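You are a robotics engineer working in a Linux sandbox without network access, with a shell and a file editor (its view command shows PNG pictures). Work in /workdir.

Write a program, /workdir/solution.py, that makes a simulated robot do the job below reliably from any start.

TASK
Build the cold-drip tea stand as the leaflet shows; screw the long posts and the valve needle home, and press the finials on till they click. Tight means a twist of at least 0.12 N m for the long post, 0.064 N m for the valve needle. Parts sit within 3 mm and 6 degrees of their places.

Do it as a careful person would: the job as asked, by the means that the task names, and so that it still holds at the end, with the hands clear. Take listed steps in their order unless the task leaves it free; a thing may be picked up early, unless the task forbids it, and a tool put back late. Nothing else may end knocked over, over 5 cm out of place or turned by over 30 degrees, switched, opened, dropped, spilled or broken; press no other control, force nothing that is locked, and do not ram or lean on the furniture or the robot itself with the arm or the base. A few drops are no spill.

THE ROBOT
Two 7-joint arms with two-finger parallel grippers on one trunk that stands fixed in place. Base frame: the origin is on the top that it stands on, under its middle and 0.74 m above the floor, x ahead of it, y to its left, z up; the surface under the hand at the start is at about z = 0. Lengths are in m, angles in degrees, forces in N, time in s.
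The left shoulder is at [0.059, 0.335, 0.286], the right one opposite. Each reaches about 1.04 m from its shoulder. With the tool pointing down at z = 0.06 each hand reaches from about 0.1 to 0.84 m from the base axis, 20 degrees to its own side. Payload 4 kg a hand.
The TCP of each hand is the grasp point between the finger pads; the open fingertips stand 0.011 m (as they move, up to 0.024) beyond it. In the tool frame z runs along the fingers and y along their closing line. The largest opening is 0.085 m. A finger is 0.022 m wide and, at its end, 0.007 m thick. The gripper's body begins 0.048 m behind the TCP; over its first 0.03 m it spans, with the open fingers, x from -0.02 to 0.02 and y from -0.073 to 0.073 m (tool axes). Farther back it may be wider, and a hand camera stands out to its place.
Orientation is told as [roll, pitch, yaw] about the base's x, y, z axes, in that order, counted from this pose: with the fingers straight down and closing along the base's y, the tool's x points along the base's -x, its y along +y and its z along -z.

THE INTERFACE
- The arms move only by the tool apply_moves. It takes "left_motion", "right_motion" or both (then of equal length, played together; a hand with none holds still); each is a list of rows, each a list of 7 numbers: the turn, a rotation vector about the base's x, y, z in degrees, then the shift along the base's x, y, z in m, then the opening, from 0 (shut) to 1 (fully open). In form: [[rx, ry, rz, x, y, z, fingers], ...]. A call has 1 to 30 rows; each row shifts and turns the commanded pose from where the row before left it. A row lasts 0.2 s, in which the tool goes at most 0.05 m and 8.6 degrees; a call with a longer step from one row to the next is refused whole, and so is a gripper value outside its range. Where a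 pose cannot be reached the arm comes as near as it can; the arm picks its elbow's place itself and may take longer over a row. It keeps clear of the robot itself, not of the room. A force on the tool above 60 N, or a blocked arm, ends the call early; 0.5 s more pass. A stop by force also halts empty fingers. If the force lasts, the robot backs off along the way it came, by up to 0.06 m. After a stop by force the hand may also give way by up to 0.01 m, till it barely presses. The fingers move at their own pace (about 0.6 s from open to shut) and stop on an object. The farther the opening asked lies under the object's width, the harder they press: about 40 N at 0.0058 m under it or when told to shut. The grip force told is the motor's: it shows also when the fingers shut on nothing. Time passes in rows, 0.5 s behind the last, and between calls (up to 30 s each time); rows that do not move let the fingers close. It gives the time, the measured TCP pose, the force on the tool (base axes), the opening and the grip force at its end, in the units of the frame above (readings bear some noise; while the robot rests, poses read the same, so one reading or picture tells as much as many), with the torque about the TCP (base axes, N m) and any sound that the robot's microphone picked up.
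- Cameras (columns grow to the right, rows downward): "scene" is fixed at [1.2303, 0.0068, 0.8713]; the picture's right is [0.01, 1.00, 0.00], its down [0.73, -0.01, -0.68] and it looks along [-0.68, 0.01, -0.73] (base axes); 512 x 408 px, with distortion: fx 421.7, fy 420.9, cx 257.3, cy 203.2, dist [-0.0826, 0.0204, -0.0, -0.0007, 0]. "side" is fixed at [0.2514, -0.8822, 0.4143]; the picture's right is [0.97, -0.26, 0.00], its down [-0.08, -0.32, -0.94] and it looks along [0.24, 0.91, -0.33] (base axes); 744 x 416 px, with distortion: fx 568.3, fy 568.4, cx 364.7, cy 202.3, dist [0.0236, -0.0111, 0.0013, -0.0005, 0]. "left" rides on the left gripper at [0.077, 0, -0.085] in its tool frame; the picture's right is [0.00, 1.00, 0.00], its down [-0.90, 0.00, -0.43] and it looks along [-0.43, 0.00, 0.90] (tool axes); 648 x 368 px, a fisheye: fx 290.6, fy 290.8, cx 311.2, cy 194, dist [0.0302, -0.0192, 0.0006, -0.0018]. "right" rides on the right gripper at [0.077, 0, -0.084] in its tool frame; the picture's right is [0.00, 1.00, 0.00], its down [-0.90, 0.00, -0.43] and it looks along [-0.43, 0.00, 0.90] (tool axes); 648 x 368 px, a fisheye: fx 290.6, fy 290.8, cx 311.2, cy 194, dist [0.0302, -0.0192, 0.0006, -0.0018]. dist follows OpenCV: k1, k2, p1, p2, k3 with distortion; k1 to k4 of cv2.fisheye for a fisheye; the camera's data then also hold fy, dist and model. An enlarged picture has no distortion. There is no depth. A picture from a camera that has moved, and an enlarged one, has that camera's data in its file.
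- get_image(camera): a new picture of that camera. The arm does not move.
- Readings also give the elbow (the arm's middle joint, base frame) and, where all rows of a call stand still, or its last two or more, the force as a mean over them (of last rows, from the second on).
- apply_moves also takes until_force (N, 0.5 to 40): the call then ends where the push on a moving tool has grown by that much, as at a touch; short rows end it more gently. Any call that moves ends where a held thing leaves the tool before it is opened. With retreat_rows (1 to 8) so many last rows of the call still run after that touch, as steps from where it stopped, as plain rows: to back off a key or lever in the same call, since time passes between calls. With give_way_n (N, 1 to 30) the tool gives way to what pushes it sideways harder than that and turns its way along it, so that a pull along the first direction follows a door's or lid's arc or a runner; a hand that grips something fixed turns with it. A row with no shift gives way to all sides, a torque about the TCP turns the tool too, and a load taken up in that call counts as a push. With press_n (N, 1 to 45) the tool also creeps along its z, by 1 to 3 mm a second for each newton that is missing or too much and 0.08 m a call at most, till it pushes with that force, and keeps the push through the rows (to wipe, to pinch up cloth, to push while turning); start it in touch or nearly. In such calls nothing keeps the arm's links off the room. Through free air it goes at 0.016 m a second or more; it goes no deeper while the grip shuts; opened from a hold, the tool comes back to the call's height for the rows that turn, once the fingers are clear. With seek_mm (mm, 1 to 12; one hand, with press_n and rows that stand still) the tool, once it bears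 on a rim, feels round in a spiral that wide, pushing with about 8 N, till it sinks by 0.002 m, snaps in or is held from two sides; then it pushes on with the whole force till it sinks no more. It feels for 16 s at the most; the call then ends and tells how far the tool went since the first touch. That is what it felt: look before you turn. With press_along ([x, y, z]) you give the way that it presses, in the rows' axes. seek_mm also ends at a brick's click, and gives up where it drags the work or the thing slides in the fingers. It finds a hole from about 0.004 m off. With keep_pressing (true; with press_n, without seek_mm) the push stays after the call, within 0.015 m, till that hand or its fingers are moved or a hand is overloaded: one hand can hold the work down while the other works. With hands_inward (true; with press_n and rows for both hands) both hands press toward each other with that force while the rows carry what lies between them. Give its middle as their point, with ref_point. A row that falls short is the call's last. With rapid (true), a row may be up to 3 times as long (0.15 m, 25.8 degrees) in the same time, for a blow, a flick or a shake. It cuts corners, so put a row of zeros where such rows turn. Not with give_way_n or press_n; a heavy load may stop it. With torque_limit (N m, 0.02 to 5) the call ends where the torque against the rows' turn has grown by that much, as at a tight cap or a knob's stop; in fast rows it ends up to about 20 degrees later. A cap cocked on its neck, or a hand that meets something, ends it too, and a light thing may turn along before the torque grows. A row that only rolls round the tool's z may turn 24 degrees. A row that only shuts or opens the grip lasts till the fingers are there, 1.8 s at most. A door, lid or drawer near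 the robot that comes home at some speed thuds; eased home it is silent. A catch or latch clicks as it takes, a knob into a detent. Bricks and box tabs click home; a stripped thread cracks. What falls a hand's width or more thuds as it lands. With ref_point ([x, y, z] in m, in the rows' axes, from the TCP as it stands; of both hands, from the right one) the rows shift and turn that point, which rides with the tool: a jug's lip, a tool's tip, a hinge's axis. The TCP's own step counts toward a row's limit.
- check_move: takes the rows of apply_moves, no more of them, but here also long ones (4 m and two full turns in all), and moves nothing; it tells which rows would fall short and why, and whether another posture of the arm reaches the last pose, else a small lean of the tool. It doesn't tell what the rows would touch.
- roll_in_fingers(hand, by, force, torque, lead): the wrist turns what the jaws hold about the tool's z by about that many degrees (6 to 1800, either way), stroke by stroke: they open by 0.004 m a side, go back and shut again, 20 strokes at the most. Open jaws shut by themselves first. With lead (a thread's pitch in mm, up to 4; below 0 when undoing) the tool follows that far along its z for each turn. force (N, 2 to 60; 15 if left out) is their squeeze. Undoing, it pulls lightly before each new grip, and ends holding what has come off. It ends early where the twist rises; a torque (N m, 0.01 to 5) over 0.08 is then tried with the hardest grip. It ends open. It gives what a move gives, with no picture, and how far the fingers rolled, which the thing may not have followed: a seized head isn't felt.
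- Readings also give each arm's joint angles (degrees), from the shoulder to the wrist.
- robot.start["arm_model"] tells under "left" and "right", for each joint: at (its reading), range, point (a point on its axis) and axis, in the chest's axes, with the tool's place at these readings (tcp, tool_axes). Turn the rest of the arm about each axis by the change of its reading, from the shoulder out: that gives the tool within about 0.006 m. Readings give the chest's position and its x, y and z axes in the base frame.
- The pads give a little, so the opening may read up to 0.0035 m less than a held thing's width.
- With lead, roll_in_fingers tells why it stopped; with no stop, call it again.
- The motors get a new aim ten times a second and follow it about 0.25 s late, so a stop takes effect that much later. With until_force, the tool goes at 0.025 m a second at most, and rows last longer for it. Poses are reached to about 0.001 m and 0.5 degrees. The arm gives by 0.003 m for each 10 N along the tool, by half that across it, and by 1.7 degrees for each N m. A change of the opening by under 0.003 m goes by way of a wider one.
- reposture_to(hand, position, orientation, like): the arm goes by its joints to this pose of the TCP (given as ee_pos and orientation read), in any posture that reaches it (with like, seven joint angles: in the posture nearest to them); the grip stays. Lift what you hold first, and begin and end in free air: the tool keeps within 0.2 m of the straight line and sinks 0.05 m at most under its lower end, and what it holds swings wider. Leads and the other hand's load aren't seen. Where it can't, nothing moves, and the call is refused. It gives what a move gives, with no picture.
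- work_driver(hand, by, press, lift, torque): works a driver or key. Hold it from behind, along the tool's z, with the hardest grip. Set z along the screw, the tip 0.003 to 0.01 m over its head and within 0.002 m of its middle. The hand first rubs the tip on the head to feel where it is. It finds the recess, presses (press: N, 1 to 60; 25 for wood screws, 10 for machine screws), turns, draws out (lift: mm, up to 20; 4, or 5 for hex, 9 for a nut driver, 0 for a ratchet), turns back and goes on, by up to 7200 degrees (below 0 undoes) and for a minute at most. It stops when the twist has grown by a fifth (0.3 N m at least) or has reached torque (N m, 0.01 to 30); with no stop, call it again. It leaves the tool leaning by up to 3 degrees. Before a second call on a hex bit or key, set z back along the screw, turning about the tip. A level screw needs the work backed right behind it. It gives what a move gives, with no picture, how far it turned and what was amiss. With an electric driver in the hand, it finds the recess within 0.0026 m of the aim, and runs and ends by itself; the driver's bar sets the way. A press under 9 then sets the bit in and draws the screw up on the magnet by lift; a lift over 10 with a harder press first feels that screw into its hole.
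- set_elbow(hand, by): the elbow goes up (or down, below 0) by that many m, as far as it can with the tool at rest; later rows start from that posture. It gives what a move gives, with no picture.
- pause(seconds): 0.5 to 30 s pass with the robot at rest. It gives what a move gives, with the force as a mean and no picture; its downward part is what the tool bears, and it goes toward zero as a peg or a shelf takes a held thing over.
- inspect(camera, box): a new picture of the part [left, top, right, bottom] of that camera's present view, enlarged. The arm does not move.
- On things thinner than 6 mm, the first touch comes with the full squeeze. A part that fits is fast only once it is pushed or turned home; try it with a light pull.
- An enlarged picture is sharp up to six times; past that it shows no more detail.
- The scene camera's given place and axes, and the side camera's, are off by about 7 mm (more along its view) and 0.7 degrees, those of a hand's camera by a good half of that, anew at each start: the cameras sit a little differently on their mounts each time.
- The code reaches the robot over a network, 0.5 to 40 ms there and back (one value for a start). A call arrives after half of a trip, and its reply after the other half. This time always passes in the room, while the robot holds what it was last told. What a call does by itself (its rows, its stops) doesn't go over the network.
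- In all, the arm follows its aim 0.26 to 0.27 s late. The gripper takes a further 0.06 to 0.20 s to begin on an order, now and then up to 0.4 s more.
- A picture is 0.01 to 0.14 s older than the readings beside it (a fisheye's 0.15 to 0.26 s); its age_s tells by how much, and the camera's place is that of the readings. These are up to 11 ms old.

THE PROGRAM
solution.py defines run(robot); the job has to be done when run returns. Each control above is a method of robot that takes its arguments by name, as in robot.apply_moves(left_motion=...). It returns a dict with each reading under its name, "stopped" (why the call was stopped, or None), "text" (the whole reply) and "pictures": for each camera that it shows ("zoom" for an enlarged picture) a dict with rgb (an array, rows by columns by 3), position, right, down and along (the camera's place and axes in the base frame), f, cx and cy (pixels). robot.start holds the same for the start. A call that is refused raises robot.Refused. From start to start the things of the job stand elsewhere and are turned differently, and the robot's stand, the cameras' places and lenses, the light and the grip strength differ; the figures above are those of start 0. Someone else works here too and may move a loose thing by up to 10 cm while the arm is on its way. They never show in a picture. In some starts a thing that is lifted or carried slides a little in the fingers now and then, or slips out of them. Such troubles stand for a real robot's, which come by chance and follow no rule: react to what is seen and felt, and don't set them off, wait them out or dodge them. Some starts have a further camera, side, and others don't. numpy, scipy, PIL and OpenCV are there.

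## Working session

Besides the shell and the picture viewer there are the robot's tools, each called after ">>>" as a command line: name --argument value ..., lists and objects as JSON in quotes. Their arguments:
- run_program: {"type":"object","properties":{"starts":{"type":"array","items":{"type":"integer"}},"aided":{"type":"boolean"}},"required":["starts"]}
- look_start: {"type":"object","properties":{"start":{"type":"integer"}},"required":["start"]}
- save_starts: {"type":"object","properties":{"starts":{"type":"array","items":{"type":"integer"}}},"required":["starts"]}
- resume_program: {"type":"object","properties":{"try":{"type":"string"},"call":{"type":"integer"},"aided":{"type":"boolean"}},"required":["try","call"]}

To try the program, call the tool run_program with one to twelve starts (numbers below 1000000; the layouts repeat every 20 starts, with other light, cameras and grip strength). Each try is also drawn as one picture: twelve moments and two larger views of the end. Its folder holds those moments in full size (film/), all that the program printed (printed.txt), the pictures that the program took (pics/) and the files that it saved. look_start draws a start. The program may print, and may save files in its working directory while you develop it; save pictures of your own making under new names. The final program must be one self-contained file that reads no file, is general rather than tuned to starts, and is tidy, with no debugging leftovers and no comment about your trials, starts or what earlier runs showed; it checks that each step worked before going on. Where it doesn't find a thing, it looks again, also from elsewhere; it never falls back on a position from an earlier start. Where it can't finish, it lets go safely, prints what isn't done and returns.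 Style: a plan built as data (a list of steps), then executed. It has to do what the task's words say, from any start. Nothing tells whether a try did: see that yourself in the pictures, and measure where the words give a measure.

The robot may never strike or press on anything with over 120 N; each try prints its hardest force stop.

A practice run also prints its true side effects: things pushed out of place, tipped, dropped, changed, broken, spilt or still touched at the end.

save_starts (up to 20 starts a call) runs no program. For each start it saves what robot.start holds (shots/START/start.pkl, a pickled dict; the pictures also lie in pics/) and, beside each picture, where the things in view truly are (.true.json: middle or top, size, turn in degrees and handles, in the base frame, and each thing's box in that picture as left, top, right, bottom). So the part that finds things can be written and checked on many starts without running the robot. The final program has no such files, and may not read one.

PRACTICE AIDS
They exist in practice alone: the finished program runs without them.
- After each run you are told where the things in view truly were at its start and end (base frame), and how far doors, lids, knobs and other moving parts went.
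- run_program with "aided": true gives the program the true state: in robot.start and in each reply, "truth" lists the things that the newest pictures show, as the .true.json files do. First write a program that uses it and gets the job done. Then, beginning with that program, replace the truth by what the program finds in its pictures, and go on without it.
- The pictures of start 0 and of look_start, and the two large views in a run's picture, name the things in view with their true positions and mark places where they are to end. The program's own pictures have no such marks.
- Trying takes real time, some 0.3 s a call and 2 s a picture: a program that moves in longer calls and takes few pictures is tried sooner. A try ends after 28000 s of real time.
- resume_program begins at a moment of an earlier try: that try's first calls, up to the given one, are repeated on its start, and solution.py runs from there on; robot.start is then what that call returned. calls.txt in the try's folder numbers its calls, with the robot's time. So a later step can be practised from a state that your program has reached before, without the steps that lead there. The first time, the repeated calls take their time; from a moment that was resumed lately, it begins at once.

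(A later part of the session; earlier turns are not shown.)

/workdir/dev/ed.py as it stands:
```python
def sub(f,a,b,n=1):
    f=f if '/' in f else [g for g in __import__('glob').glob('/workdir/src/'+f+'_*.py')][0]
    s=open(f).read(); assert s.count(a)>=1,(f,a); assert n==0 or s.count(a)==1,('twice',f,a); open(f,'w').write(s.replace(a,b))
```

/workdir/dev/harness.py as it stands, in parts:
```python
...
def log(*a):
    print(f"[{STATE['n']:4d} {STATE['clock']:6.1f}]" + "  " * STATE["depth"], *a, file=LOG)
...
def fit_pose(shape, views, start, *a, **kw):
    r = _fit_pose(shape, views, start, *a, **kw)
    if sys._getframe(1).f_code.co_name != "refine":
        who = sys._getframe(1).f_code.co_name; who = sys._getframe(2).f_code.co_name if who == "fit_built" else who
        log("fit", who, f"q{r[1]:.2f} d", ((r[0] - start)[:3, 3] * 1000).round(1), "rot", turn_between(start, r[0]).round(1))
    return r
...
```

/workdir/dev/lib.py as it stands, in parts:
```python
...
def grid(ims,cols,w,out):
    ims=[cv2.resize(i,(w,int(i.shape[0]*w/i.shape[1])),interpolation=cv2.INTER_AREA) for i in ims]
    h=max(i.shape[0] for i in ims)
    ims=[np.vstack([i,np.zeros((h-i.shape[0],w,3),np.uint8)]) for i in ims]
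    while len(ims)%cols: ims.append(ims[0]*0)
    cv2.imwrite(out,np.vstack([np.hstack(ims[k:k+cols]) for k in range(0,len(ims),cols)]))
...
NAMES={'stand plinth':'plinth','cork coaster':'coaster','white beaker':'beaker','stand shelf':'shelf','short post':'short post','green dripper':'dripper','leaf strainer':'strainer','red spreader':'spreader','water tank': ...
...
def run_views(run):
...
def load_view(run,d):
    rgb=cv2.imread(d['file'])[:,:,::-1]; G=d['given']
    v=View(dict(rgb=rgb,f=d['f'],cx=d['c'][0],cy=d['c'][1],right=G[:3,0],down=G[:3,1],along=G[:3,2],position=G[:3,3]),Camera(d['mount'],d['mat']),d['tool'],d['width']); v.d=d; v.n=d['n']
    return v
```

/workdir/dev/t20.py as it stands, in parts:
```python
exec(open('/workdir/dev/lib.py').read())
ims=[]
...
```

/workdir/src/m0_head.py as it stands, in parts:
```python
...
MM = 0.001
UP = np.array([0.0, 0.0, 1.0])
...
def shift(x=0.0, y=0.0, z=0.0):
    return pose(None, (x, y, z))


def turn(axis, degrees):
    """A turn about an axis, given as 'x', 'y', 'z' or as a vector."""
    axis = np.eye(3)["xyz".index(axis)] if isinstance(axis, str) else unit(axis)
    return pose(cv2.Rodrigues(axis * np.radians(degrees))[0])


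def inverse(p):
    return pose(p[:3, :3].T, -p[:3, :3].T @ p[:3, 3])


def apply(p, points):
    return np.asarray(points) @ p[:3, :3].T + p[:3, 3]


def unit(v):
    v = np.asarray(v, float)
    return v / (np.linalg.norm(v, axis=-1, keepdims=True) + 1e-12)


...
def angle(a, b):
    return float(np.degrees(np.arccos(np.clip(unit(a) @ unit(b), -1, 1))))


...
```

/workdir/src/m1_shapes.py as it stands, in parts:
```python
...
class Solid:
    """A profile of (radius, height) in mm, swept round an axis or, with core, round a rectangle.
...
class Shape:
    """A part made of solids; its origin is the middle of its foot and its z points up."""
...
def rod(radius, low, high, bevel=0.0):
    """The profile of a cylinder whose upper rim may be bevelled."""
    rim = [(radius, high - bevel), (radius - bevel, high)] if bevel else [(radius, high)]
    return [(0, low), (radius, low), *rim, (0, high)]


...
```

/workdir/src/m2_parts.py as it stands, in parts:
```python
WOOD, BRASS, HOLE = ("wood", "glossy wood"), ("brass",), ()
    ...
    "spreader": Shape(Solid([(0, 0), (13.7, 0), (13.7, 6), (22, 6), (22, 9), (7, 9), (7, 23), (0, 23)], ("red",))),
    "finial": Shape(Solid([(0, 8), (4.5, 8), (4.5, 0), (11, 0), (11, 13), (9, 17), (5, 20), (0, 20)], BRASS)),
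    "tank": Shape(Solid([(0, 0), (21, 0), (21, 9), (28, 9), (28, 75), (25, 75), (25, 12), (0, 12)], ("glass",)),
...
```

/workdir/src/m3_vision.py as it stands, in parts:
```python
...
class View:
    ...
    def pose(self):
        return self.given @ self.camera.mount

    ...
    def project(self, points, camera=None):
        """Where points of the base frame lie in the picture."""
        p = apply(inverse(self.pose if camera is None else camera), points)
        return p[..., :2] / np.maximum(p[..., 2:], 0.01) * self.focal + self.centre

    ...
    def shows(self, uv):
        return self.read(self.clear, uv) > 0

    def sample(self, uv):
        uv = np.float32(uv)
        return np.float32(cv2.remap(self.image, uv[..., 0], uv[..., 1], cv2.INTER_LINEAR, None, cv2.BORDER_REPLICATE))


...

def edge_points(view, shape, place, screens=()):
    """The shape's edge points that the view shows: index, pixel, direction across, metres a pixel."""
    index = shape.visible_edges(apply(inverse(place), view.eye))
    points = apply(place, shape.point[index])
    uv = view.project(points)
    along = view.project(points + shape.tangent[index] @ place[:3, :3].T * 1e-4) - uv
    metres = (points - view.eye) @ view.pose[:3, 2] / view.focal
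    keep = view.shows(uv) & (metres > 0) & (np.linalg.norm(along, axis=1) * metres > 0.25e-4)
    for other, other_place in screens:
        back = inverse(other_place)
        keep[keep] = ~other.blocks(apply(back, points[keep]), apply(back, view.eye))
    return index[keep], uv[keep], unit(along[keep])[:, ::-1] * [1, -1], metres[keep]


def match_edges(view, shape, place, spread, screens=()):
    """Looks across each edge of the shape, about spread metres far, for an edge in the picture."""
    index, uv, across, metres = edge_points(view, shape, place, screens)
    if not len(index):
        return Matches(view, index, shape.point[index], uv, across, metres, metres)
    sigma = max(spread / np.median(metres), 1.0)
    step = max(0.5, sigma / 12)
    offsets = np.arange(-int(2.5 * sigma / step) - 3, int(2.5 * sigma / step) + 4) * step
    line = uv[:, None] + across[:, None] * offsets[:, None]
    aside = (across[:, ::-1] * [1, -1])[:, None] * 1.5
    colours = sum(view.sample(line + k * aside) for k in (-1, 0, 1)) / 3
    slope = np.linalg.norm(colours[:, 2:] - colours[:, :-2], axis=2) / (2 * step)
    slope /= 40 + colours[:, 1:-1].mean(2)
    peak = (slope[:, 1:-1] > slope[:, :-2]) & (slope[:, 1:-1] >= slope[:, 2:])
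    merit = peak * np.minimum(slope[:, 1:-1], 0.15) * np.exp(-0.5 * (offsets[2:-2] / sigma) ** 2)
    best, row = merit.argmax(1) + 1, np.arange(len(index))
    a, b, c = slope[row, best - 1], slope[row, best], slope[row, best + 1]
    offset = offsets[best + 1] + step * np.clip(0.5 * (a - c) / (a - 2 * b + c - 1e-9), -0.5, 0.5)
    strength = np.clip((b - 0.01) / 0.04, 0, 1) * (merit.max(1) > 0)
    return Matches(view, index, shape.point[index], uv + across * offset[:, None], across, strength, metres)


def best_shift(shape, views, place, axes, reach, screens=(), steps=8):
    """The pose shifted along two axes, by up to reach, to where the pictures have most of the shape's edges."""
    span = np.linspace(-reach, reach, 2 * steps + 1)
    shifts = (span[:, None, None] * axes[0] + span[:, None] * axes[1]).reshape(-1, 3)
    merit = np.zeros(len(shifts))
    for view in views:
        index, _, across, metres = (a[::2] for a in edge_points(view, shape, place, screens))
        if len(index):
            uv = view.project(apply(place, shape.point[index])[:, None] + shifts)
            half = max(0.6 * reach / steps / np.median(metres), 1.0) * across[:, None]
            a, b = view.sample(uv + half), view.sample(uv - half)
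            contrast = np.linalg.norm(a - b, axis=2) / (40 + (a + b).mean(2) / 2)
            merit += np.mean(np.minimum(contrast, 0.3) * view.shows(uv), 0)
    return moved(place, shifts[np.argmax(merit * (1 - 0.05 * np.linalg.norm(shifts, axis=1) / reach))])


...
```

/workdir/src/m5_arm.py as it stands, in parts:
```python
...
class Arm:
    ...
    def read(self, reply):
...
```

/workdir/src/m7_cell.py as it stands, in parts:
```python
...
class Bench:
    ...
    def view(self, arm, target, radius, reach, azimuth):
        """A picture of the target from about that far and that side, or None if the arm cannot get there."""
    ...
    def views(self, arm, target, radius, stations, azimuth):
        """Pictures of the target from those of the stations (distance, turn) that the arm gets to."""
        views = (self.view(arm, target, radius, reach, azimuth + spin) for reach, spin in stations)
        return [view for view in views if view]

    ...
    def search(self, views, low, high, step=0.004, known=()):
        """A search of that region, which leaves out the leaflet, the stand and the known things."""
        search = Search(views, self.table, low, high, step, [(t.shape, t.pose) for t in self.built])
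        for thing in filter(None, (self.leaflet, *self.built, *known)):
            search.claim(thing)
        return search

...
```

View /workdir/pics/sv.png

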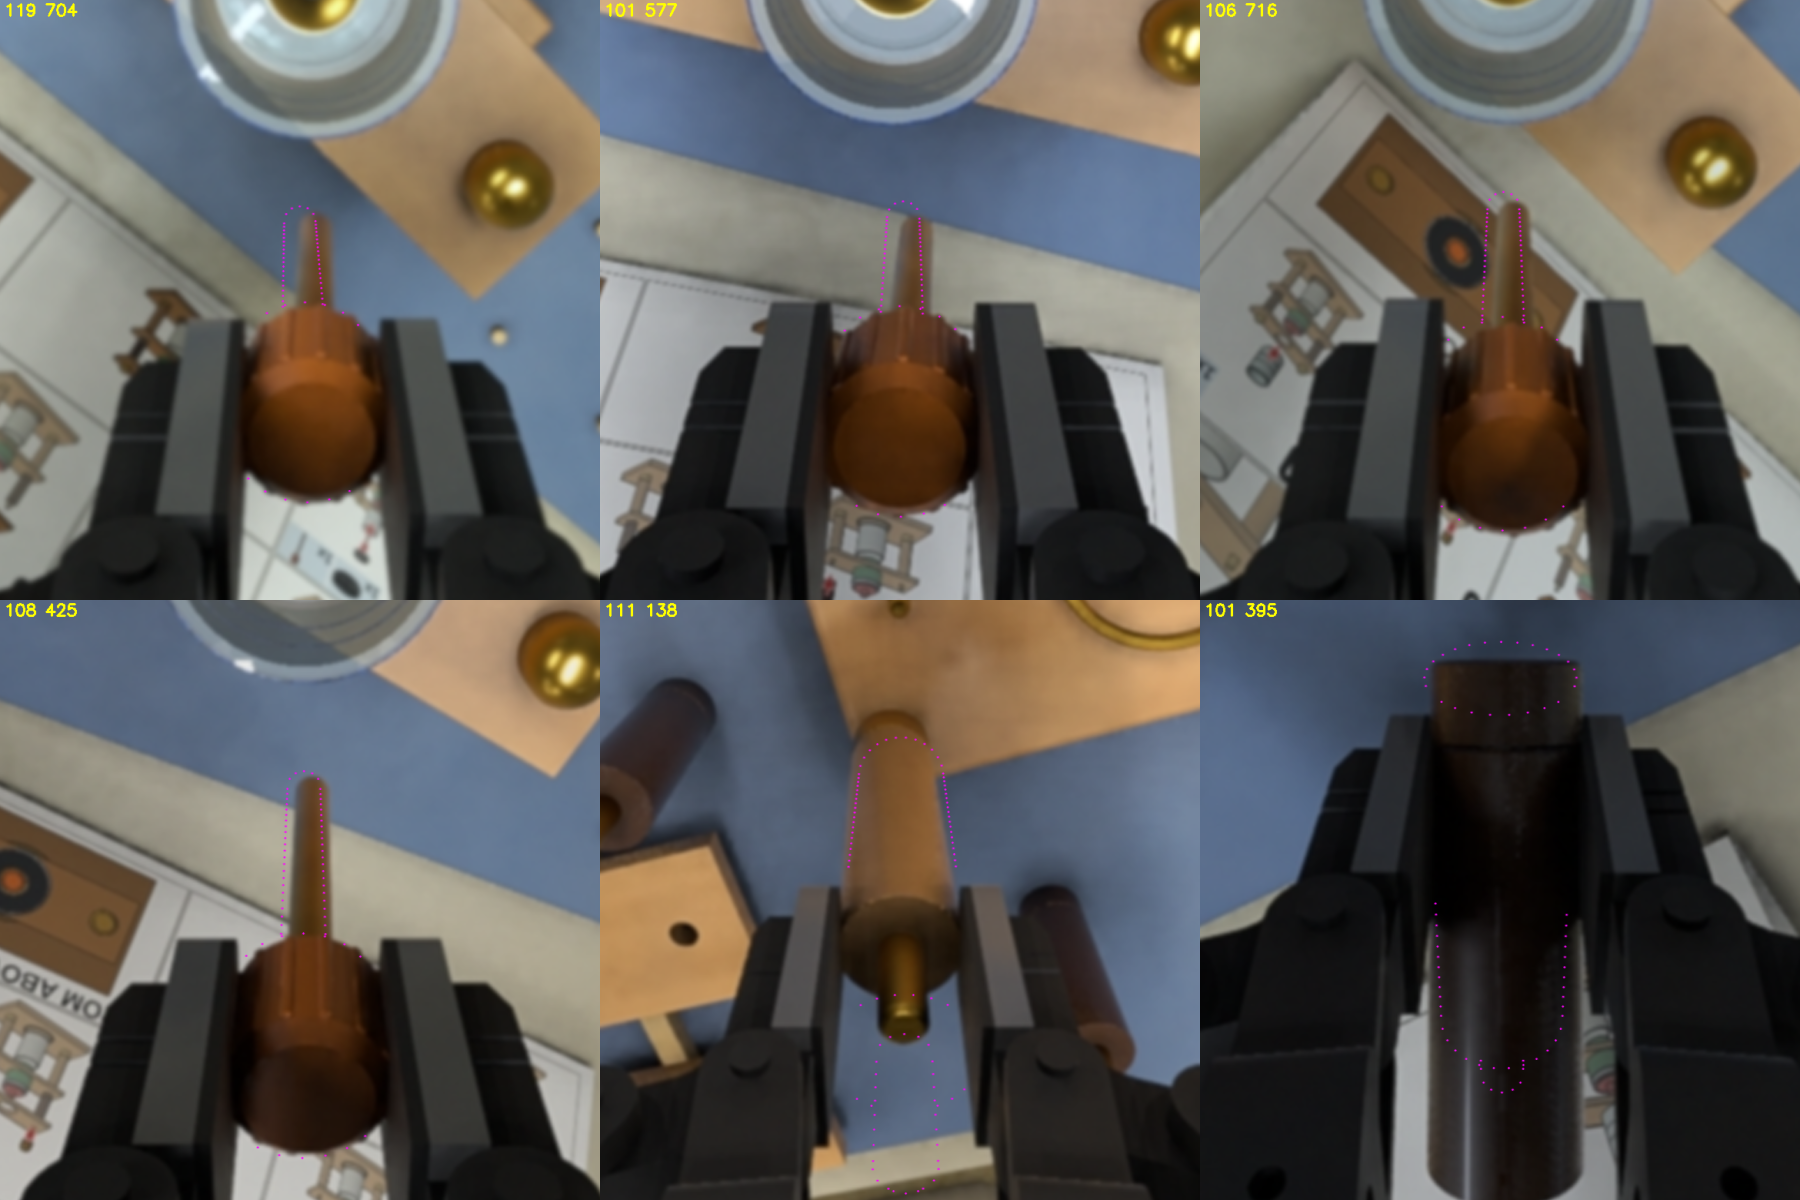

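```bash
cd /workdir; grep -h -A1 "found finial" runs/017_start*/log.txt | grep -v "^--" | paste - - | sed 's/  */ /g' | cut -c1-230; grep -c "found finial" runs/017_start*/log.txt
```

```text
[ 66 109.9] found finial(256.2,-181.6,10.0 z=(-0.000,-0.000,1.000) h0.0)s0.90 tilt0	[ 66 109.9] truth brass finial [-0.2 0.6 0. ] yaw -144.0 tilt 0 z [0.01, 0.03]
[ 289 580.2] found finial(257.1,-181.3,10.0 z=(0.000,0.000,1.000) h-0.0)s0.87 tilt0	[ 289 580.2] truth brass finial [-1.1 0.3 -0. ] yaw -144.0 tilt 0 z [0.01, 0.03]
[ 299 597.6] found finial(132.2,-158.9,0.0 z=(-0.000,0.000,1.000) h-0.0)s0.95 tilt0	[ 299 597.6] truth brass finial [-0.2 0.9 -0. ] yaw 173.0 tilt 0 z [0.0, 0.02]
[ 432 769.0] found finial(132.2,-158.4,-0.0 z=(0.000,0.000,1.000) h0.0)s0.95 tilt0	[ 432 769.0] truth brass finial [-0.2 0.4 0. ] yaw 173.0 tilt 0 z [0.0, 0.02]
[ 503 859.1] found finial(256.2,-181.8,10.0 z=(-0.000,0.000,1.000) h0.0)s0.86 tilt0	[ 503 859.1] truth brass finial [-0.2 0.8 0. ] yaw -144.0 tilt 0 z [0.01, 0.03]
[ 698 1111.3] found finial(132.0,-159.0,-0.0 z=(0.000,0.000,1.000) h0.0)s0.94 tilt0	[ 698 1111.3] truth brass finial [-0. 1. 0.] yaw 173.0 tilt 0 z [0.0, 0.02]
[ 892 1358.3] found finial(256.2,-181.9,10.0 z=(-0.000,-0.000,1.000) h0.0)s0.88 tilt0	[ 892 1358.3] truth brass finial [-0.2 0.9 0. ] yaw -144.0 tilt 0 z [0.01, 0.03]
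[ 76 116.0] found finial(551.0,-181.9,10.0 z=(-0.000,-0.000,1.000) h0.0)s0.77 tilt0	[ 76 116.0] truth brass finial [ 1. -0.1 0. ] yaw -115.0 tilt 0 z [0.01, 0.03]
[ 494 899.8] found finial(265.7,-340.9,11.2 z=(0.702,0.712,-0.021) h-132.3)s0.79 tilt91	[ 494 899.8] truth brass finial [-0.7 -0.2 0. ] yaw 137.0 tilt 94 z [-0.003, 0.025]
[ 517 944.2] found finial(330.6,-6.0,21.0 z=(0.001,1.000,0.006) h100.3)s0.74 tilt90	[ 517 944.2] truth brass finial [-0.6 -0. -0. ] yaw 180.0 tilt 90 z [0.008, 0.033]
[ 56 85.8] found finial(325.9,28.7,10.0 z=(-0.000,0.000,1.000) h-0.0)s0.81 tilt0	[ 56 85.8] truth brass finial [-0.9 0.3 -0. ] yaw 36.0 tilt 0 z [0.01, 0.03]
[ 56 93.6] found finial(272.7,-171.7,10.0 z=(-0.000,-0.000,1.000) h0.0)s0.90 tilt0	[ 56 93.6] truth brass finial [-0.7 1.7 0. ] yaw 81.0 tilt 0 z [0.01, 0.03]
[ 55 83.6] found finial(328.1,-64.1,10.0 z=(-0.000,0.000,1.000) h-0.0)s0.88 tilt0	[ 55 83.6] truth brass finial [-0.1 0.1 0. ] yaw 30.0 tilt 0 z [0.01, 0.03]
[ 123 184.5] found finial(328.1,-64.3,10.0 z=(0.000,0.000,1.000) h0.0)s0.87 tilt0	[ 123 184.5] truth brass finial [-0.1 0.3 -0. ] yaw 30.0 tilt 0 z [0.01, 0.03]
[ 608 1055.0] found finial(398.2,-73.3,10.0 z=(-0.000,0.000,1.000) h0.0)s0.83 tilt0	[ 608 1055.0] truth brass finial [-0.2 1.3 0. ] yaw 119.0 tilt 0 z [0.01, 0.03]
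[ 636 1103.2] found finial(329.1,-65.0,10.0 z=(-0.000,-0.000,1.000) h0.0)s0.86 tilt0	[ 636 1103.2] truth brass finial [-1.1 1. 0. ] yaw 30.0 tilt 0 z [0.01, 0.03]
[ 352 664.9] found finial(325.2,-274.9,5.0 z=(-0.454,-0.062,0.889) h-0.1)s0.90 tilt27	[ 352 664.9] truth brass finial [ 0.3 -0.4 0.1] yaw 71.0 tilt 30 z [-0.002, 0.03]
[ 382 720.7] found finial(366.6,46.6,10.0 z=(-0.000,0.000,1.000) h-0.0)s0.81 tilt0	[ 382 720.7] truth brass finial [0.4 1.4 0. ] yaw 152.0 tilt 0 z [0.01, 0.03]
[ 56 95.7] found finial(127.7,-76.9,20.4 z=(-0.238,-0.264,-0.935) h59.9)s0.73 tilt159	[ 56 95.7] truth brass finial [-0.3 0.5 -1.1] yaw 132.0 tilt 158 z [-0.004, 0.025]
[ 303 616.5] found finial(128.0,-77.8,0.0 z=(0.000,0.000,1.000) h0.0)s0.70 tilt0	[ 303 616.5] truth brass finial [-3. -1.2 -0. ] yaw 132.0 tilt 158 z [-0.004, 0.025]
[ 385 733.6] found finial(127.4,-78.5,0.0 z=(0.000,0.000,1.000) h-0.0)s0.79 tilt0	[ 385 733.6] truth brass finial [-2.4 -0.5 -0. ] yaw 132.0 tilt 158 z [-0.004, 0.025]
[ 455 821.8] found finial(131.0,-79.1,5.3 z=(-0.466,0.117,0.877) h165.0)s0.65 tilt29	[ 455 821.8] truth brass finial [-1.3 -1.1 -4.1] yaw 132.0 tilt 158 z [-0.004, 0.025]
[ 536 931.7] found finial(127.9,-81.3,5.3 z=(-0.233,0.426,0.874) h120.0)s0.68 tilt29	[ 536 931.7] truth brass finial [-0.6 -1.9 -4.1] yaw 132.0 tilt 158 z [-0.004, 0.025]
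[ 607 1020.7] found finial(127.6,-77.4,0.0 z=(0.000,0.000,1.000) h0.0)s0.76 tilt0	[ 607 1020.7] truth brass finial [-2.6 -1.6 -0. ] yaw 132.0 tilt 158 z [-0.004, 0.025]
[ 872 1361.7] found finial(127.7,-78.0,0.0 z=(0.000,0.000,1.000) h0.0)s0.74 tilt0	[ 872 1361.7] truth brass finial [-2.7 -1. -0. ] yaw 132.0 tilt 158 z [-0.004, 0.025]
[ 384 695.9] found finial(398.4,-113.4,10.0 z=(0.000,0.000,1.000) h0.0)s0.86 tilt0	[ 384 695.9] truth brass finial [-0.4 0.4 0. ] yaw 81.0 tilt 0 z [0.01, 0.03]
[ 410 735.2] found finial(416.3,-372.4,20.6 z=(-0.283,-0.103,-0.953) h15.1)s0.78 tilt162	[ 410 735.2] truth brass finial [ 2.5 1.4 -1. ] yaw 77.0 tilt 180 z [0.0, 0.02]
[ 433 775.8] found finial(368.2,-121.6,21.0 z=(-0.760,0.650,-0.003) h-37.9)s0.79 tilt90	[ 433 775.8] truth brass finial [0.4 0.1 0. ] yaw 51.0 tilt 90 z [0.006, 0.036]
[ 456 818.6] found finial(363.0,-109.1,21.0 z=(-0.246,0.969,-0.003) h-77.4)s0.77 tilt90	[ 456 818.6] truth brass finial [-0.5 0.4 -0. ] yaw 14.0 tilt 90 z [0.005, 0.036]
[ 480 860.5] found finial(359.9,-70.1,10.0 z=(-0.000,0.000,1.000) h0.1)s0.68 tilt0	[ 480 860.5] truth brass finial [-0.9 1.1 1. ] yaw 29.0 tilt 90 z [0.005, 0.036]
[ 68 115.1] found finial(341.5,57.9,10.0 z=(-0.000,0.000,1.000) h0.0)s0.88 tilt0	[ 68 115.1] truth brass finial [ 0.5 -0.9 -0. ] yaw 148.0 tilt 0 z [0.01, 0.03]
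[ 153 248.0] found finial(340.6,56.7,10.0 z=(-0.000,0.000,1.000) h-0.0)s0.89 tilt0	[ 153 248.0] truth brass finial [ 1.4 0.3 -0. ] yaw 148.0 tilt 0 z [0.01, 0.03]
[ 620 1096.0] found finial(165.3,-216.2,20.4 z=(0.359,0.085,-0.929) h-165.0)s0.80 tilt158	[ 620 1096.0] truth brass finial [ 1.1 0.4 -1.1] yaw -150.0 tilt 158 z [-0.004, 0.025]
[ 643 1138.9] found finial(322.2,-32.7,21.0 z=(0.716,-0.698,0.004) h-59.3)s0.78 tilt90	[ 643 1138.9] truth brass finial [ 0.7 -0.3 -0.1] yaw -134.0 tilt 90 z [0.007, 0.034]
runs/017_start100/log.txt:7
runs/017_start101/log.txt:3
runs/017_start102/log.txt:1
runs/017_start103/log.txt:1
runs/017_start106/log.txt:4
runs/017_start107/log.txt:0
runs/017_start108/log.txt:2
runs/017_start111/log.txt:7
runs/017_start115/log.txt:5
runs/017_start119/log.txt:4
```

```bash
cd /workdir; cat > dev/studies.py <<'E'
# labelled studies from runs: list of dict(run,name,views(n),truth)
import re
def studies(pattern='017_start*',name=None):
    out=[]
    for path in sorted(glob.glob(f'/workdir/runs/{pattern}/log.txt')):
        run=path.split('/')[-2]; cur=None
        for l in open(path):
            m=re.match(r'\[ *(\d+) +[\d.]+\] +(.*)',l)
            if not m: continue
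            n,t=int(m[1]),m[2]
            if t.startswith('> study'):
                mm=re.match(r'> study ([a-z ]+)\((.*?),(.*?),(.*?) z=\((.*?)\)',t); cur=dict(run=run,name=mm[1],views=[],at=np.array([float(x) for x in mm.groups()[1:4]])*MM)
            elif cur is not None and t.startswith('look'):
                cur['views'].append(n); cur['spot']=np.array([float(x) for x in re.search(r'\[(.*?)\]',t)[1].split()])*MM
            elif cur is not None and t.startswith('found'):
                if cur['views'] and (not name or cur['name']==name): out.append(cur)
                cur=None
    return out
_RV={}
def study_views(s):
    if s['run'] not in _RV: _RV[s['run']]=run_views(s['run'])
    vs=[load_view(s['run'],_RV[s['run']][n]) for n in s['views']]
    T=[t for v in vs for t in (v.d['truth']['things'] if isinstance(v.d['truth'],dict) else v.d['truth']) if NAMES.get(t['name'])==s['name']]
    T=[t for t in T if np.linalg.norm(np.array(t['centre'])-s['spot'])<0.05]
    s['truth']=min(T,key=lambda t:np.linalg.norm(np.array(t['centre'])-s['spot'])) if T else None
    return vs
def crop(v,point,half,items=(),size=300):
    uv=v.project(point); r=half*v.focal/np.linalg.norm(v.eye-point); k=size/(2*r)
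    im=cv2.warpAffine(v.image[:,:,::-1],np.float32([[k,0,size/2-k*uv[0]],[0,k,size/2-k*uv[1]]]),(size,size),flags=cv2.INTER_CUBIC)
    for shape,place in items:
        for p in edge_points(v,shape,place)[1]: cv2.circle(im,tuple(np.round(((p-uv)*k+size/2)*16).astype(int)),12,(255,0,255),-1,cv2.LINE_AA,4)
    return im
E
cat > dev/t21.py <<'E'
exec(open('/workdir/dev/lib.py').read()); exec(open('/workdir/dev/studies.py').read())
S=studies(name='finial'); print(len(S)); ims=[]
for k in map(int,sys.argv[1:]):
    s=S[k]; vs=study_views(s); print(k,s['run'],s['views'],s['truth'])
    for v in vs[:3]:
        im=crop(v,np.array(s['truth']['centre']),0.018); im=np.uint8(255*(im/255.)**0.7); cv2.putText(im,f"{k} T{s['truth']['tilt']}",(5,20),0,.6,(0,255,255),2); ims.append(im)
grid(ims,6,300,'/workdir/pics/sv.png')
E
python3 dev/t21.py 1 8 9 16 18 26 27 29
```

```text
34
1 017_start100 [283, 286, 289] {'name': 'brass finial', 'centre': [0.256, -0.181, 0.02], 'size': [0.022, 0.022, 0.02], 'yaw': -144.0, 'tilt': 0, 'foot_top_z': [0.01, 0.03]}
8 017_start101 [487, 490, 494] {'name': 'brass finial', 'centre': [0.272, -0.334, 0.011], 'size': [0.022, 0.022, 0.02], 'yaw': 137.0, 'tilt': 94, 'foot_top_z': [-0.003, 0.025]}
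9 017_start101 [511, 514, 517] {'name': 'brass finial', 'centre': [0.33, 0.004, 0.021], 'size': [0.022, 0.022, 0.02], 'yaw': 180.0, 'tilt': 90, 'foot_top_z': [0.008, 0.033]}
16 017_start108 [345, 348, 352] {'name': 'brass finial', 'centre': [0.321, -0.276, 0.014], 'size': [0.022, 0.022, 0.02], 'yaw': 71.0, 'tilt': 30, 'foot_top_z': [-0.002, 0.03]}
18 017_start111 [50, 53, 56] {'name': 'brass finial', 'centre': [0.125, -0.079, 0.01], 'size': [0.022, 0.022, 0.02], 'yaw': 132.0, 'tilt': 158, 'foot_top_z': [-0.004, 0.025]}
26 017_start115 [404, 407, 410] {'name': 'brass finial', 'centre': [0.416, -0.372, 0.01], 'size': [0.022, 0.022, 0.02], 'yaw': 77.0, 'tilt': 180, 'foot_top_z': [0.0, 0.02]}
27 017_start115 [427, 430, 433] {'name': 'brass finial', 'centre': [0.361, -0.115, 0.021], 'size': [0.022, 0.022, 0.02], 'yaw': 51.0, 'tilt': 90, 'foot_top_z': [0.006, 0.036]}
29 017_start115 [473, 476, 480] {'name': 'brass finial', 'centre': [0.359, -0.069, 0.021], 'size': [0.022, 0.022, 0.02], 'yaw': 29.0, 'tilt': 90, 'foot_top_z': [0.005, 0.036]}
```

View /workdir/pics/sv.png

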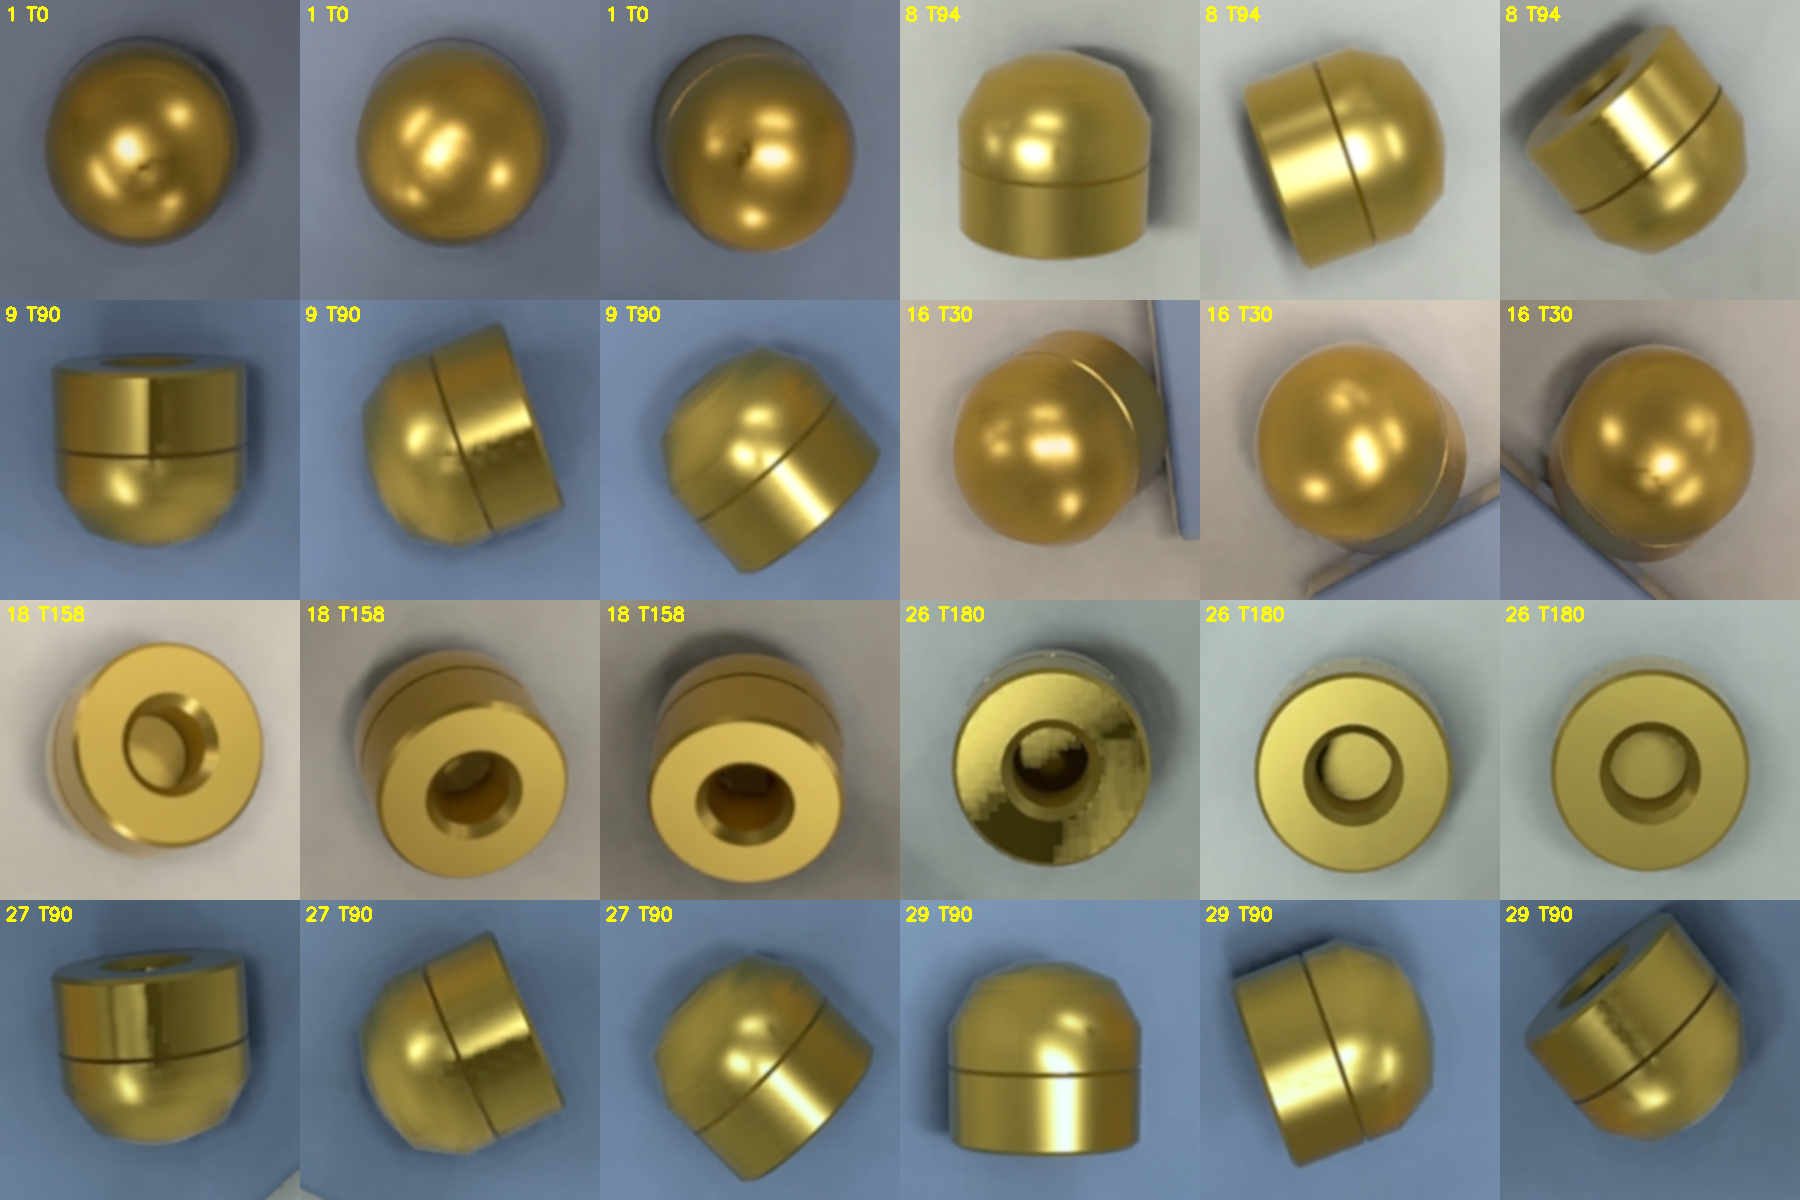

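```bash
cd /workdir; cat > dev/t22.py <<'E'
exec(open('/workdir/dev/lib.py').read()); exec(open('/workdir/dev/studies.py').read())
S=studies(name='finial'); ims=[]
sh=Shape(Solid([(0, 9), (4.5, 9), (4.5, 0), (11, 0), (11, 8.0),(10.6,8.3),(11,8.6),(11, 12), (8.6, 17), (3.5, 19.6), (0, 20)], BRASS))
def side(v,place,sh,R=14,lo=-3,hi=23,k=20):
    e=apply(inverse(place),v.eye); x=unit(np.cross(UP,e))
    r=np.arange(-R*k,R*k)/k; z=np.arange(hi*k,lo*k,-1)/k
    pts=(r[None,:,None]*x+z[:,None,None]*UP)*MM
    uv=np.float32(v.project(apply(place,pts)))
    im=cv2.remap(v.image[:,:,::-1].copy(),uv[...,0],uv[...,1],cv2.INTER_CUBIC)
    for s in sh.solids:
        for sg in (-1,1): cv2.polylines(im,[np.int32(np.c_[(sg*s.profile[:,0]/MM+R)*k,(hi-s.profile[:,1]/MM)*k])],False,(255,0,255),1,cv2.LINE_AA)
    print('elev',90-angle(e-sh.middle,UP))
    return im
for k,j in ((9,0),(9,1),(27,0),(27,1),(29,0),(29,1)):
    s=S[k]; vs=study_views(s); v=vs[j]; c=np.array(s['truth']['centre'])
    best=max((fit_pose(sh,[v],shift(*c)@turn('z',yaw)@turn('y',90)@shift(*-sh.middle),[2,2,0.01,8,8,8],slack=0.3*MM) for yaw in range(0,360,20)),key=lambda f:f[1])
    print(k,j,best[1],best[0][:3,2],(apply(best[0],sh.middle)-c)/MM)
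    ims.append(side(v,best[0],sh))
grid(ims,3,560,'/workdir/pics/sv.png')
E
python3 dev/t22.py
```

```text
9 0 0.7341772317886353 [ 0.0853  0.9963 -0.0039] [ 0.3261  0.5035 -0.    ]
elev -8.051933810743336
9 1 0.7837837934494019 [-0.0474  0.9989 -0.0033] [ 0.161  -0.3489 -0.    ]
elev -3.461071901671758
27 0 0.7857142686843872 [-0.7713  0.6362 -0.0175] [-0.4465 -0.1865  0.    ]
elev -11.334167916861503
27 1 0.9429532885551453 [-0.7734  0.6339 -0.0019] [-0.452  -0.4604  0.    ]
elev -2.943365524716654
29 0 0.9200000166893005 [-0.4859  0.8739 -0.0129] [-0.4744 -0.4882 -0.    ]
elev 3.9337711124464647
29 1 0.9454545378684998 [-0.4952  0.8686  0.0157] [-0.5077 -0.874  -0.    ]
elev -0.39467916574531614
```

View /workdir/pics/sv.png

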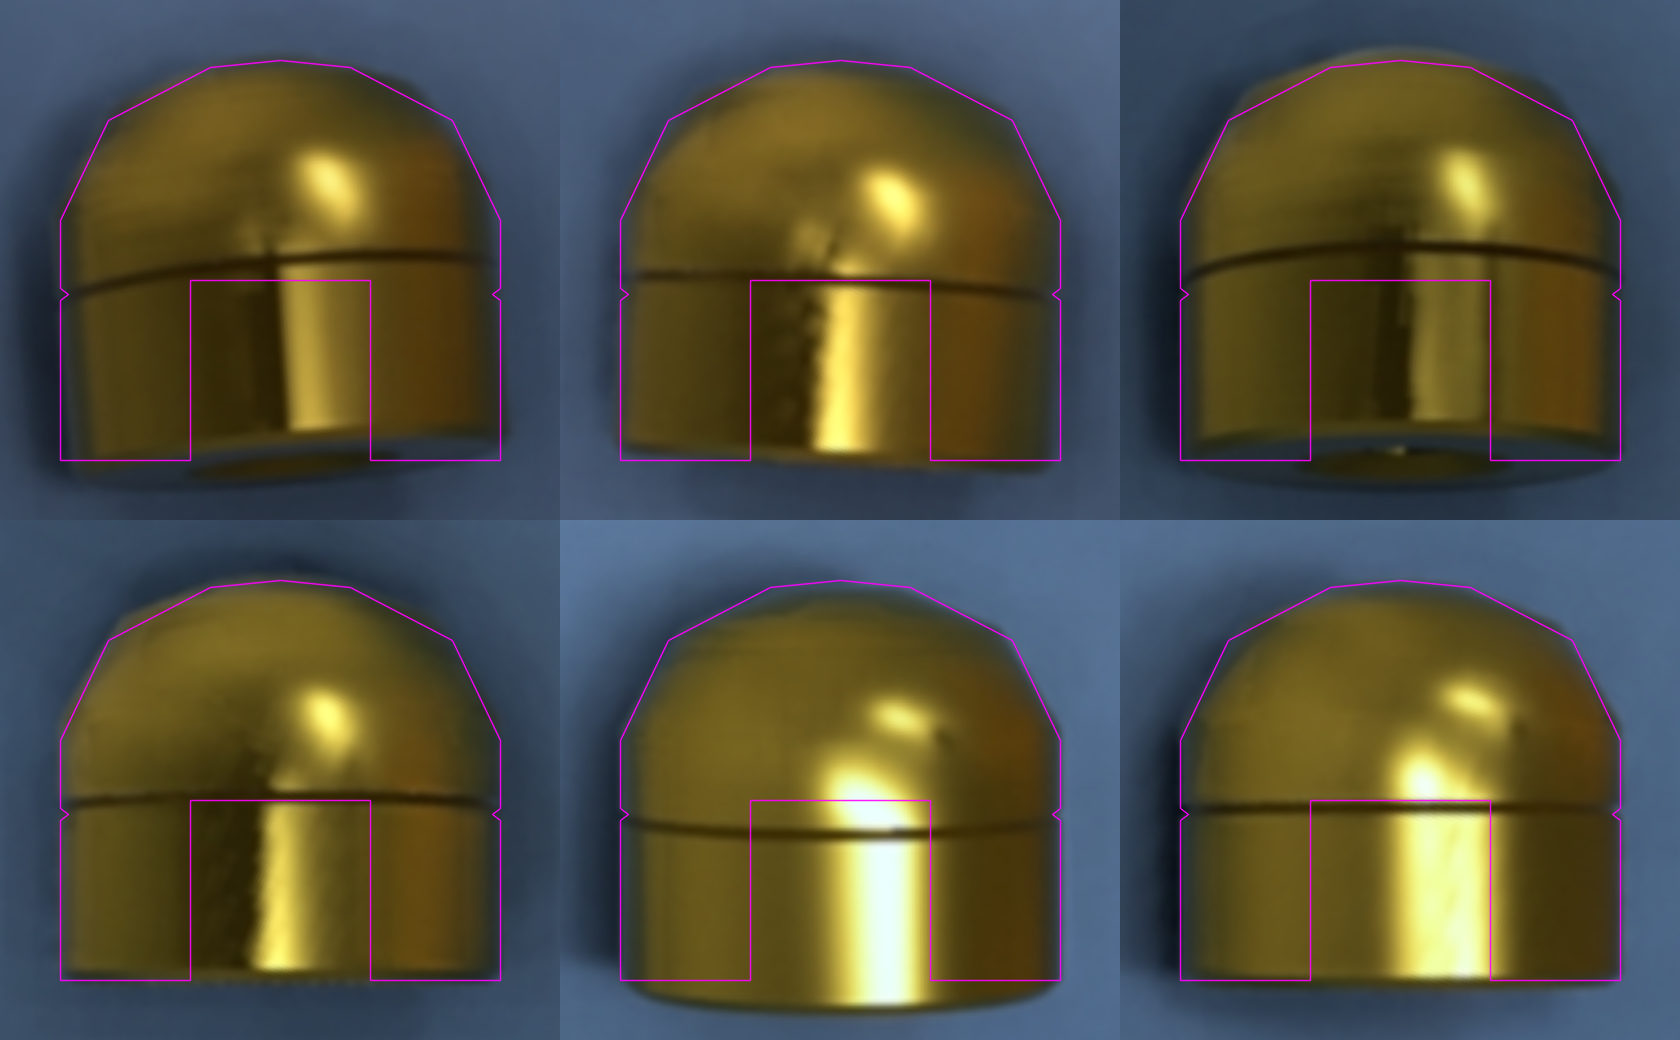

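```bash
cd /workdir; cp -r src src_017; cat dev/ed.py; cat dev/t4.py; python3 - <<'E'
exec(open('/workdir/dev/ed.py').read())
sub('m3','''    colours = sum(view.sample(line + k * aside) for k in (-1, 0, 1)) / 3
    slope = np.linalg.norm(colours[:, 2:] - colours[:, :-2], axis=2) / (2 * step)
    slope /= 40 + colours[:, 1:-1].mean(2)
''','''    left, middle, right = (view.sample(line + k * aside) for k in (-1, 0, 1))
    colours = (left + middle + right) / 3
    slope = np.linalg.norm(colours[:, 2:] - colours[:, :-2], axis=2) / (2 * step)
    slope -= ASKEW * np.linalg.norm(left - right, axis=2)[:, 1:-1] / 3
    slope /= 40 + colours[:, 1:-1].mean(2)
''')
sub('m3','''def edge_points(''','''ASKEW = float(os.environ.get("ASKEW", 1.0))
def edge_points(''')
sub('m3','''    keep = view.shows(uv) & (metres > 0) & (np.linalg.norm(along, axis=1) * metres > 0.25e-4)
''','''    keep = view.shows(uv) | view.between_fingers(points, uv)
    keep &= (metres > 0) & (np.linalg.norm(along, axis=1) * metres > 0.25e-4)
''')
sub('m3','''    def sample(self, uv):''','''    def between_fingers(self, points, uv):
        """Which of the points lie where the fingers cannot hide them from the camera."""
        framed = np.all((uv > 4) & (uv < np.array(self.image.shape[1::-1]) - 4), -1)
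        return framed & (np.abs(apply(inverse(self.tool), points)[..., 1]) < self.width / 2 - MM)

    def sample(self, uv):''')
sub('m3','''uv = view.project(apply(place, shape.point[index])[:, None] + shifts)''','''points = apply(place, shape.point[index])[:, None] + shifts
            uv = view.project(points)''')
sub('m3','''merit += np.mean(np.minimum(contrast, 0.3) * view.shows(uv), 0)''','''merit += np.mean(np.minimum(contrast, 0.3) * (view.shows(uv) | view.between_fingers(points, uv)), 0)''')
sub('m2_','''    "finial": Shape(Solid([(0, 8), (4.5, 8), (4.5, 0), (11, 0), (11, 13), (9, 17), (5, 20), (0, 20)], BRASS)),''',
'''    "finial": Shape(Solid([(0, 9), (4.3, 9), (4.3, 1), (5.4, 1), (5.4, 0), (11, 0), (11, 8.3), (10.6, 8.6), (11, 8.9),
                           (11, 12.6), (8.2, 17.6), (3.5, 19.7), (0, 20)], BRASS)),''')
E
cat > dev/t23.py <<'E'
exec(open('/workdir/dev/lib.py').read()); exec(open('/workdir/dev/studies.py').read())
V=[load_view(run,run_views(run)[n]) for run,n in (('017_start119',704),('017_start101',577),('017_start106',716),('017_start108',425))]
def fit(sh,v):
    d=v.d; held=d['held'].copy(); place=d['tool']@held
    w=apply(held,UP*0.08); ax=unit(held[:3,2]*[1,0,1]); held=pose(np.c_[np.cross([0,1,0],ax),[0,1,0],ax],w*[1,0,1]-0.08*ax); place=d['tool']@held
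    return fit_pose(sh,[v],place,[1.5,1,2,1,3,.7],pose(d['tool'][:3,:3],apply(place,UP*0.08)),slack=0.3*MM)
for r in (2,2.25,2.5,2.75,3):
  for top,rr,dz in ((90,7,2),(90,7.5,3),(90,7.5,4),(90,7,4),(90,8,3)):
    sh=Shape(Solid([(0,70),(9,70),(9,top-dz),(rr,top),(0,top)],("orange",)),Solid(rod(r,0,70),BRASS))
    print(r,top,rr,dz,np.round([fit(sh,v)[1] for v in V],2))
sh=Shape(Solid([(0,70),(9,70),(9,86),(7.5,90),(0,90)],("orange",)),Solid(rod(2.5,0,70),BRASS))
ims=[]
for v in V:
    p,q=fit(sh,v); print((inverse(v.tool)@p)[:3,2:].T.round(4)); ims.append(crop(v,apply(p,UP*0.06),0.03,[(sh,p)],600))
for run,n in (('017_start119',698),):
    v=load_view(run,run_views(run)[n]); p=[p for k,p in v.d['things'] if k=='needle'][0]; p,q=fit_pose(sh,[v],p,[2,2,.3,3,3,2]); print(q); ims.append(crop(v,apply(p,UP*0.06),0.03,[(sh,p)],600))
grid(ims,3,600,'/workdir/pics/sv.png')
E
python3 dev/t23.py
```

```text
def sub(f,a,b,n=1):
    f=f if '/' in f else [g for g in __import__('glob').glob('/workdir/src/'+f+'_*.py')][0]
    s=open(f).read(); assert s.count(a)>=1,(f,a); assert n==0 or s.count(a)==1,('twice',f,a); open(f,'w').write(s.replace(a,b))
exec(open('/workdir/dev/lib.py').read())
import time,resource
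ORDER=['plinth','shelf','shelf','dripper','spreader','needle','coaster','long post','long post','beaker','lid','short post','short post','strainer','tank','finial','finial']
def check(i,V,tag=''):
    t0=time.time()
    mat=Table(V); L=find_leaflet(V)
    S=Search(V,mat,*WORK_AREA,0.004,[]); S.claim(L); tr=truth(i); line=f'{i}:'; items=[]; sc=[]
    parts=[Thing(n) for n in ORDER]; S.assign(parts,.19)
    for p in parts:
        n,P,s=p.name,p.pose,p.score
        if not s: line+=f' [{n} NONE]'; continue
        items.append((SHAPES[n],P)); c=apply(P,SHAPES[n].middle); tilt=angle(P[:3,2],UP); sc.append(int(s*100))
        if n=='needle':
            if tilt>6: line+=f' [needle {np.round(c,3)} T{tilt:.0f}]'
            continue
        t=min((t for t in tr if t['kind']==n),key=lambda t:np.linalg.norm(c-t['centre'])); e=np.linalg.norm(c-t['centre'])*1000
        if e>4 or abs(tilt-t['tilt'])>6: line+=f" [{n} e{e:.0f} T{tilt:.0f}/{t['tilt']} s{s:.2f}]"
    print(line,'|',*sc,f'{time.time()-t0:.0f}s {resource.getrusage(0).ru_maxrss//1024}MB',flush=True)
    grid([draw(v,items)[:520] for v in V],3,648,f'pics/det{i}.png')
for a in sys.argv[1:]:
    if a.isdigit(): check(int(a),calibrated(int(a))[1][:6])
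    else:
        D=list(run_views(a).values()); last={d['hand']:d for d in D[:12]+[d for d in D[12:18]]}
        V=[load_view(a,dict(d,mount=last[d['hand']]['mount'],mat=last[d['hand']]['mat'])) for d in D[:6]]
        check(int(a.split('start')[1])%20,V)
2 90 7 2 [0.31 0.56 0.34 0.64]
2 90 7.5 3 [0.45 0.68 0.48 0.62]
2 90 7.5 4 [0.4  0.64 0.46 0.62]
2 90 7 4 [0.47 0.72 0.43 0.64]
2 90 8 3 [0.35 0.61 0.39 0.66]
2.25 90 7 2 [0.34 0.76 0.64 0.63]
2.25 90 7.5 3 [0.47 0.81 0.62 0.52]
2.25 90 7.5 4 [0.47 0.74 0.64 0.56]
2.25 90 7 4 [0.45 0.73 0.6  0.59]
2.25 90 8 3 [0.38 0.72 0.57 0.64]
2.5 90 7 2 [0.43 0.51 0.61 0.51]
2.5 90 7.5 3 [0.47 0.56 0.63 0.56]
2.5 90 7.5 4 [0.47 0.49 0.64 0.58]
2.5 90 7 4 [0.52 0.51 0.58 0.57]
2.5 90 8 3 [0.42 0.52 0.56 0.57]
2.75 90 7 2 [0.77 0.64 0.39 0.9 ]
2.75 90 7.5 3 [0.76 0.66 0.54 0.89]
2.75 90 7.5 4 [0.74 0.64 0.57 0.88]
2.75 90 7 4 [0.79 0.62 0.46 0.89]
2.75 90 8 3 [0.68 0.58 0.35 0.86]
3 90 7 2 [0.67 0.7  0.38 0.9 ]
3 90 7.5 3 [0.62 0.76 0.74 0.89]
3 90 7.5 4 [0.69 0.76 0.74 0.88]
3 90 7 4 [0.67 0.73 0.69 0.9 ]
3 90 8 3 [0.58 0.6  0.47 0.83]
[[ 0.184  -0.0167 -0.9828]
 [-0.0148  0.0021  0.0953]]
[[ 0.1953 -0.01   -0.9807]
 [-0.0181  0.0013  0.0957]]
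[[ 0.187  -0.0087 -0.9823]
 [-0.0184  0.0012  0.0949]]
[[ 0.008  -0.0086 -0.9999]
 [-0.002   0.0012  0.0945]]
0.14629006385803223Traceback (most recent call last):
  File "<stdin>", line 26, in <module>
  File "<string>", line 2, in sub
IndexError: list index out of range
```

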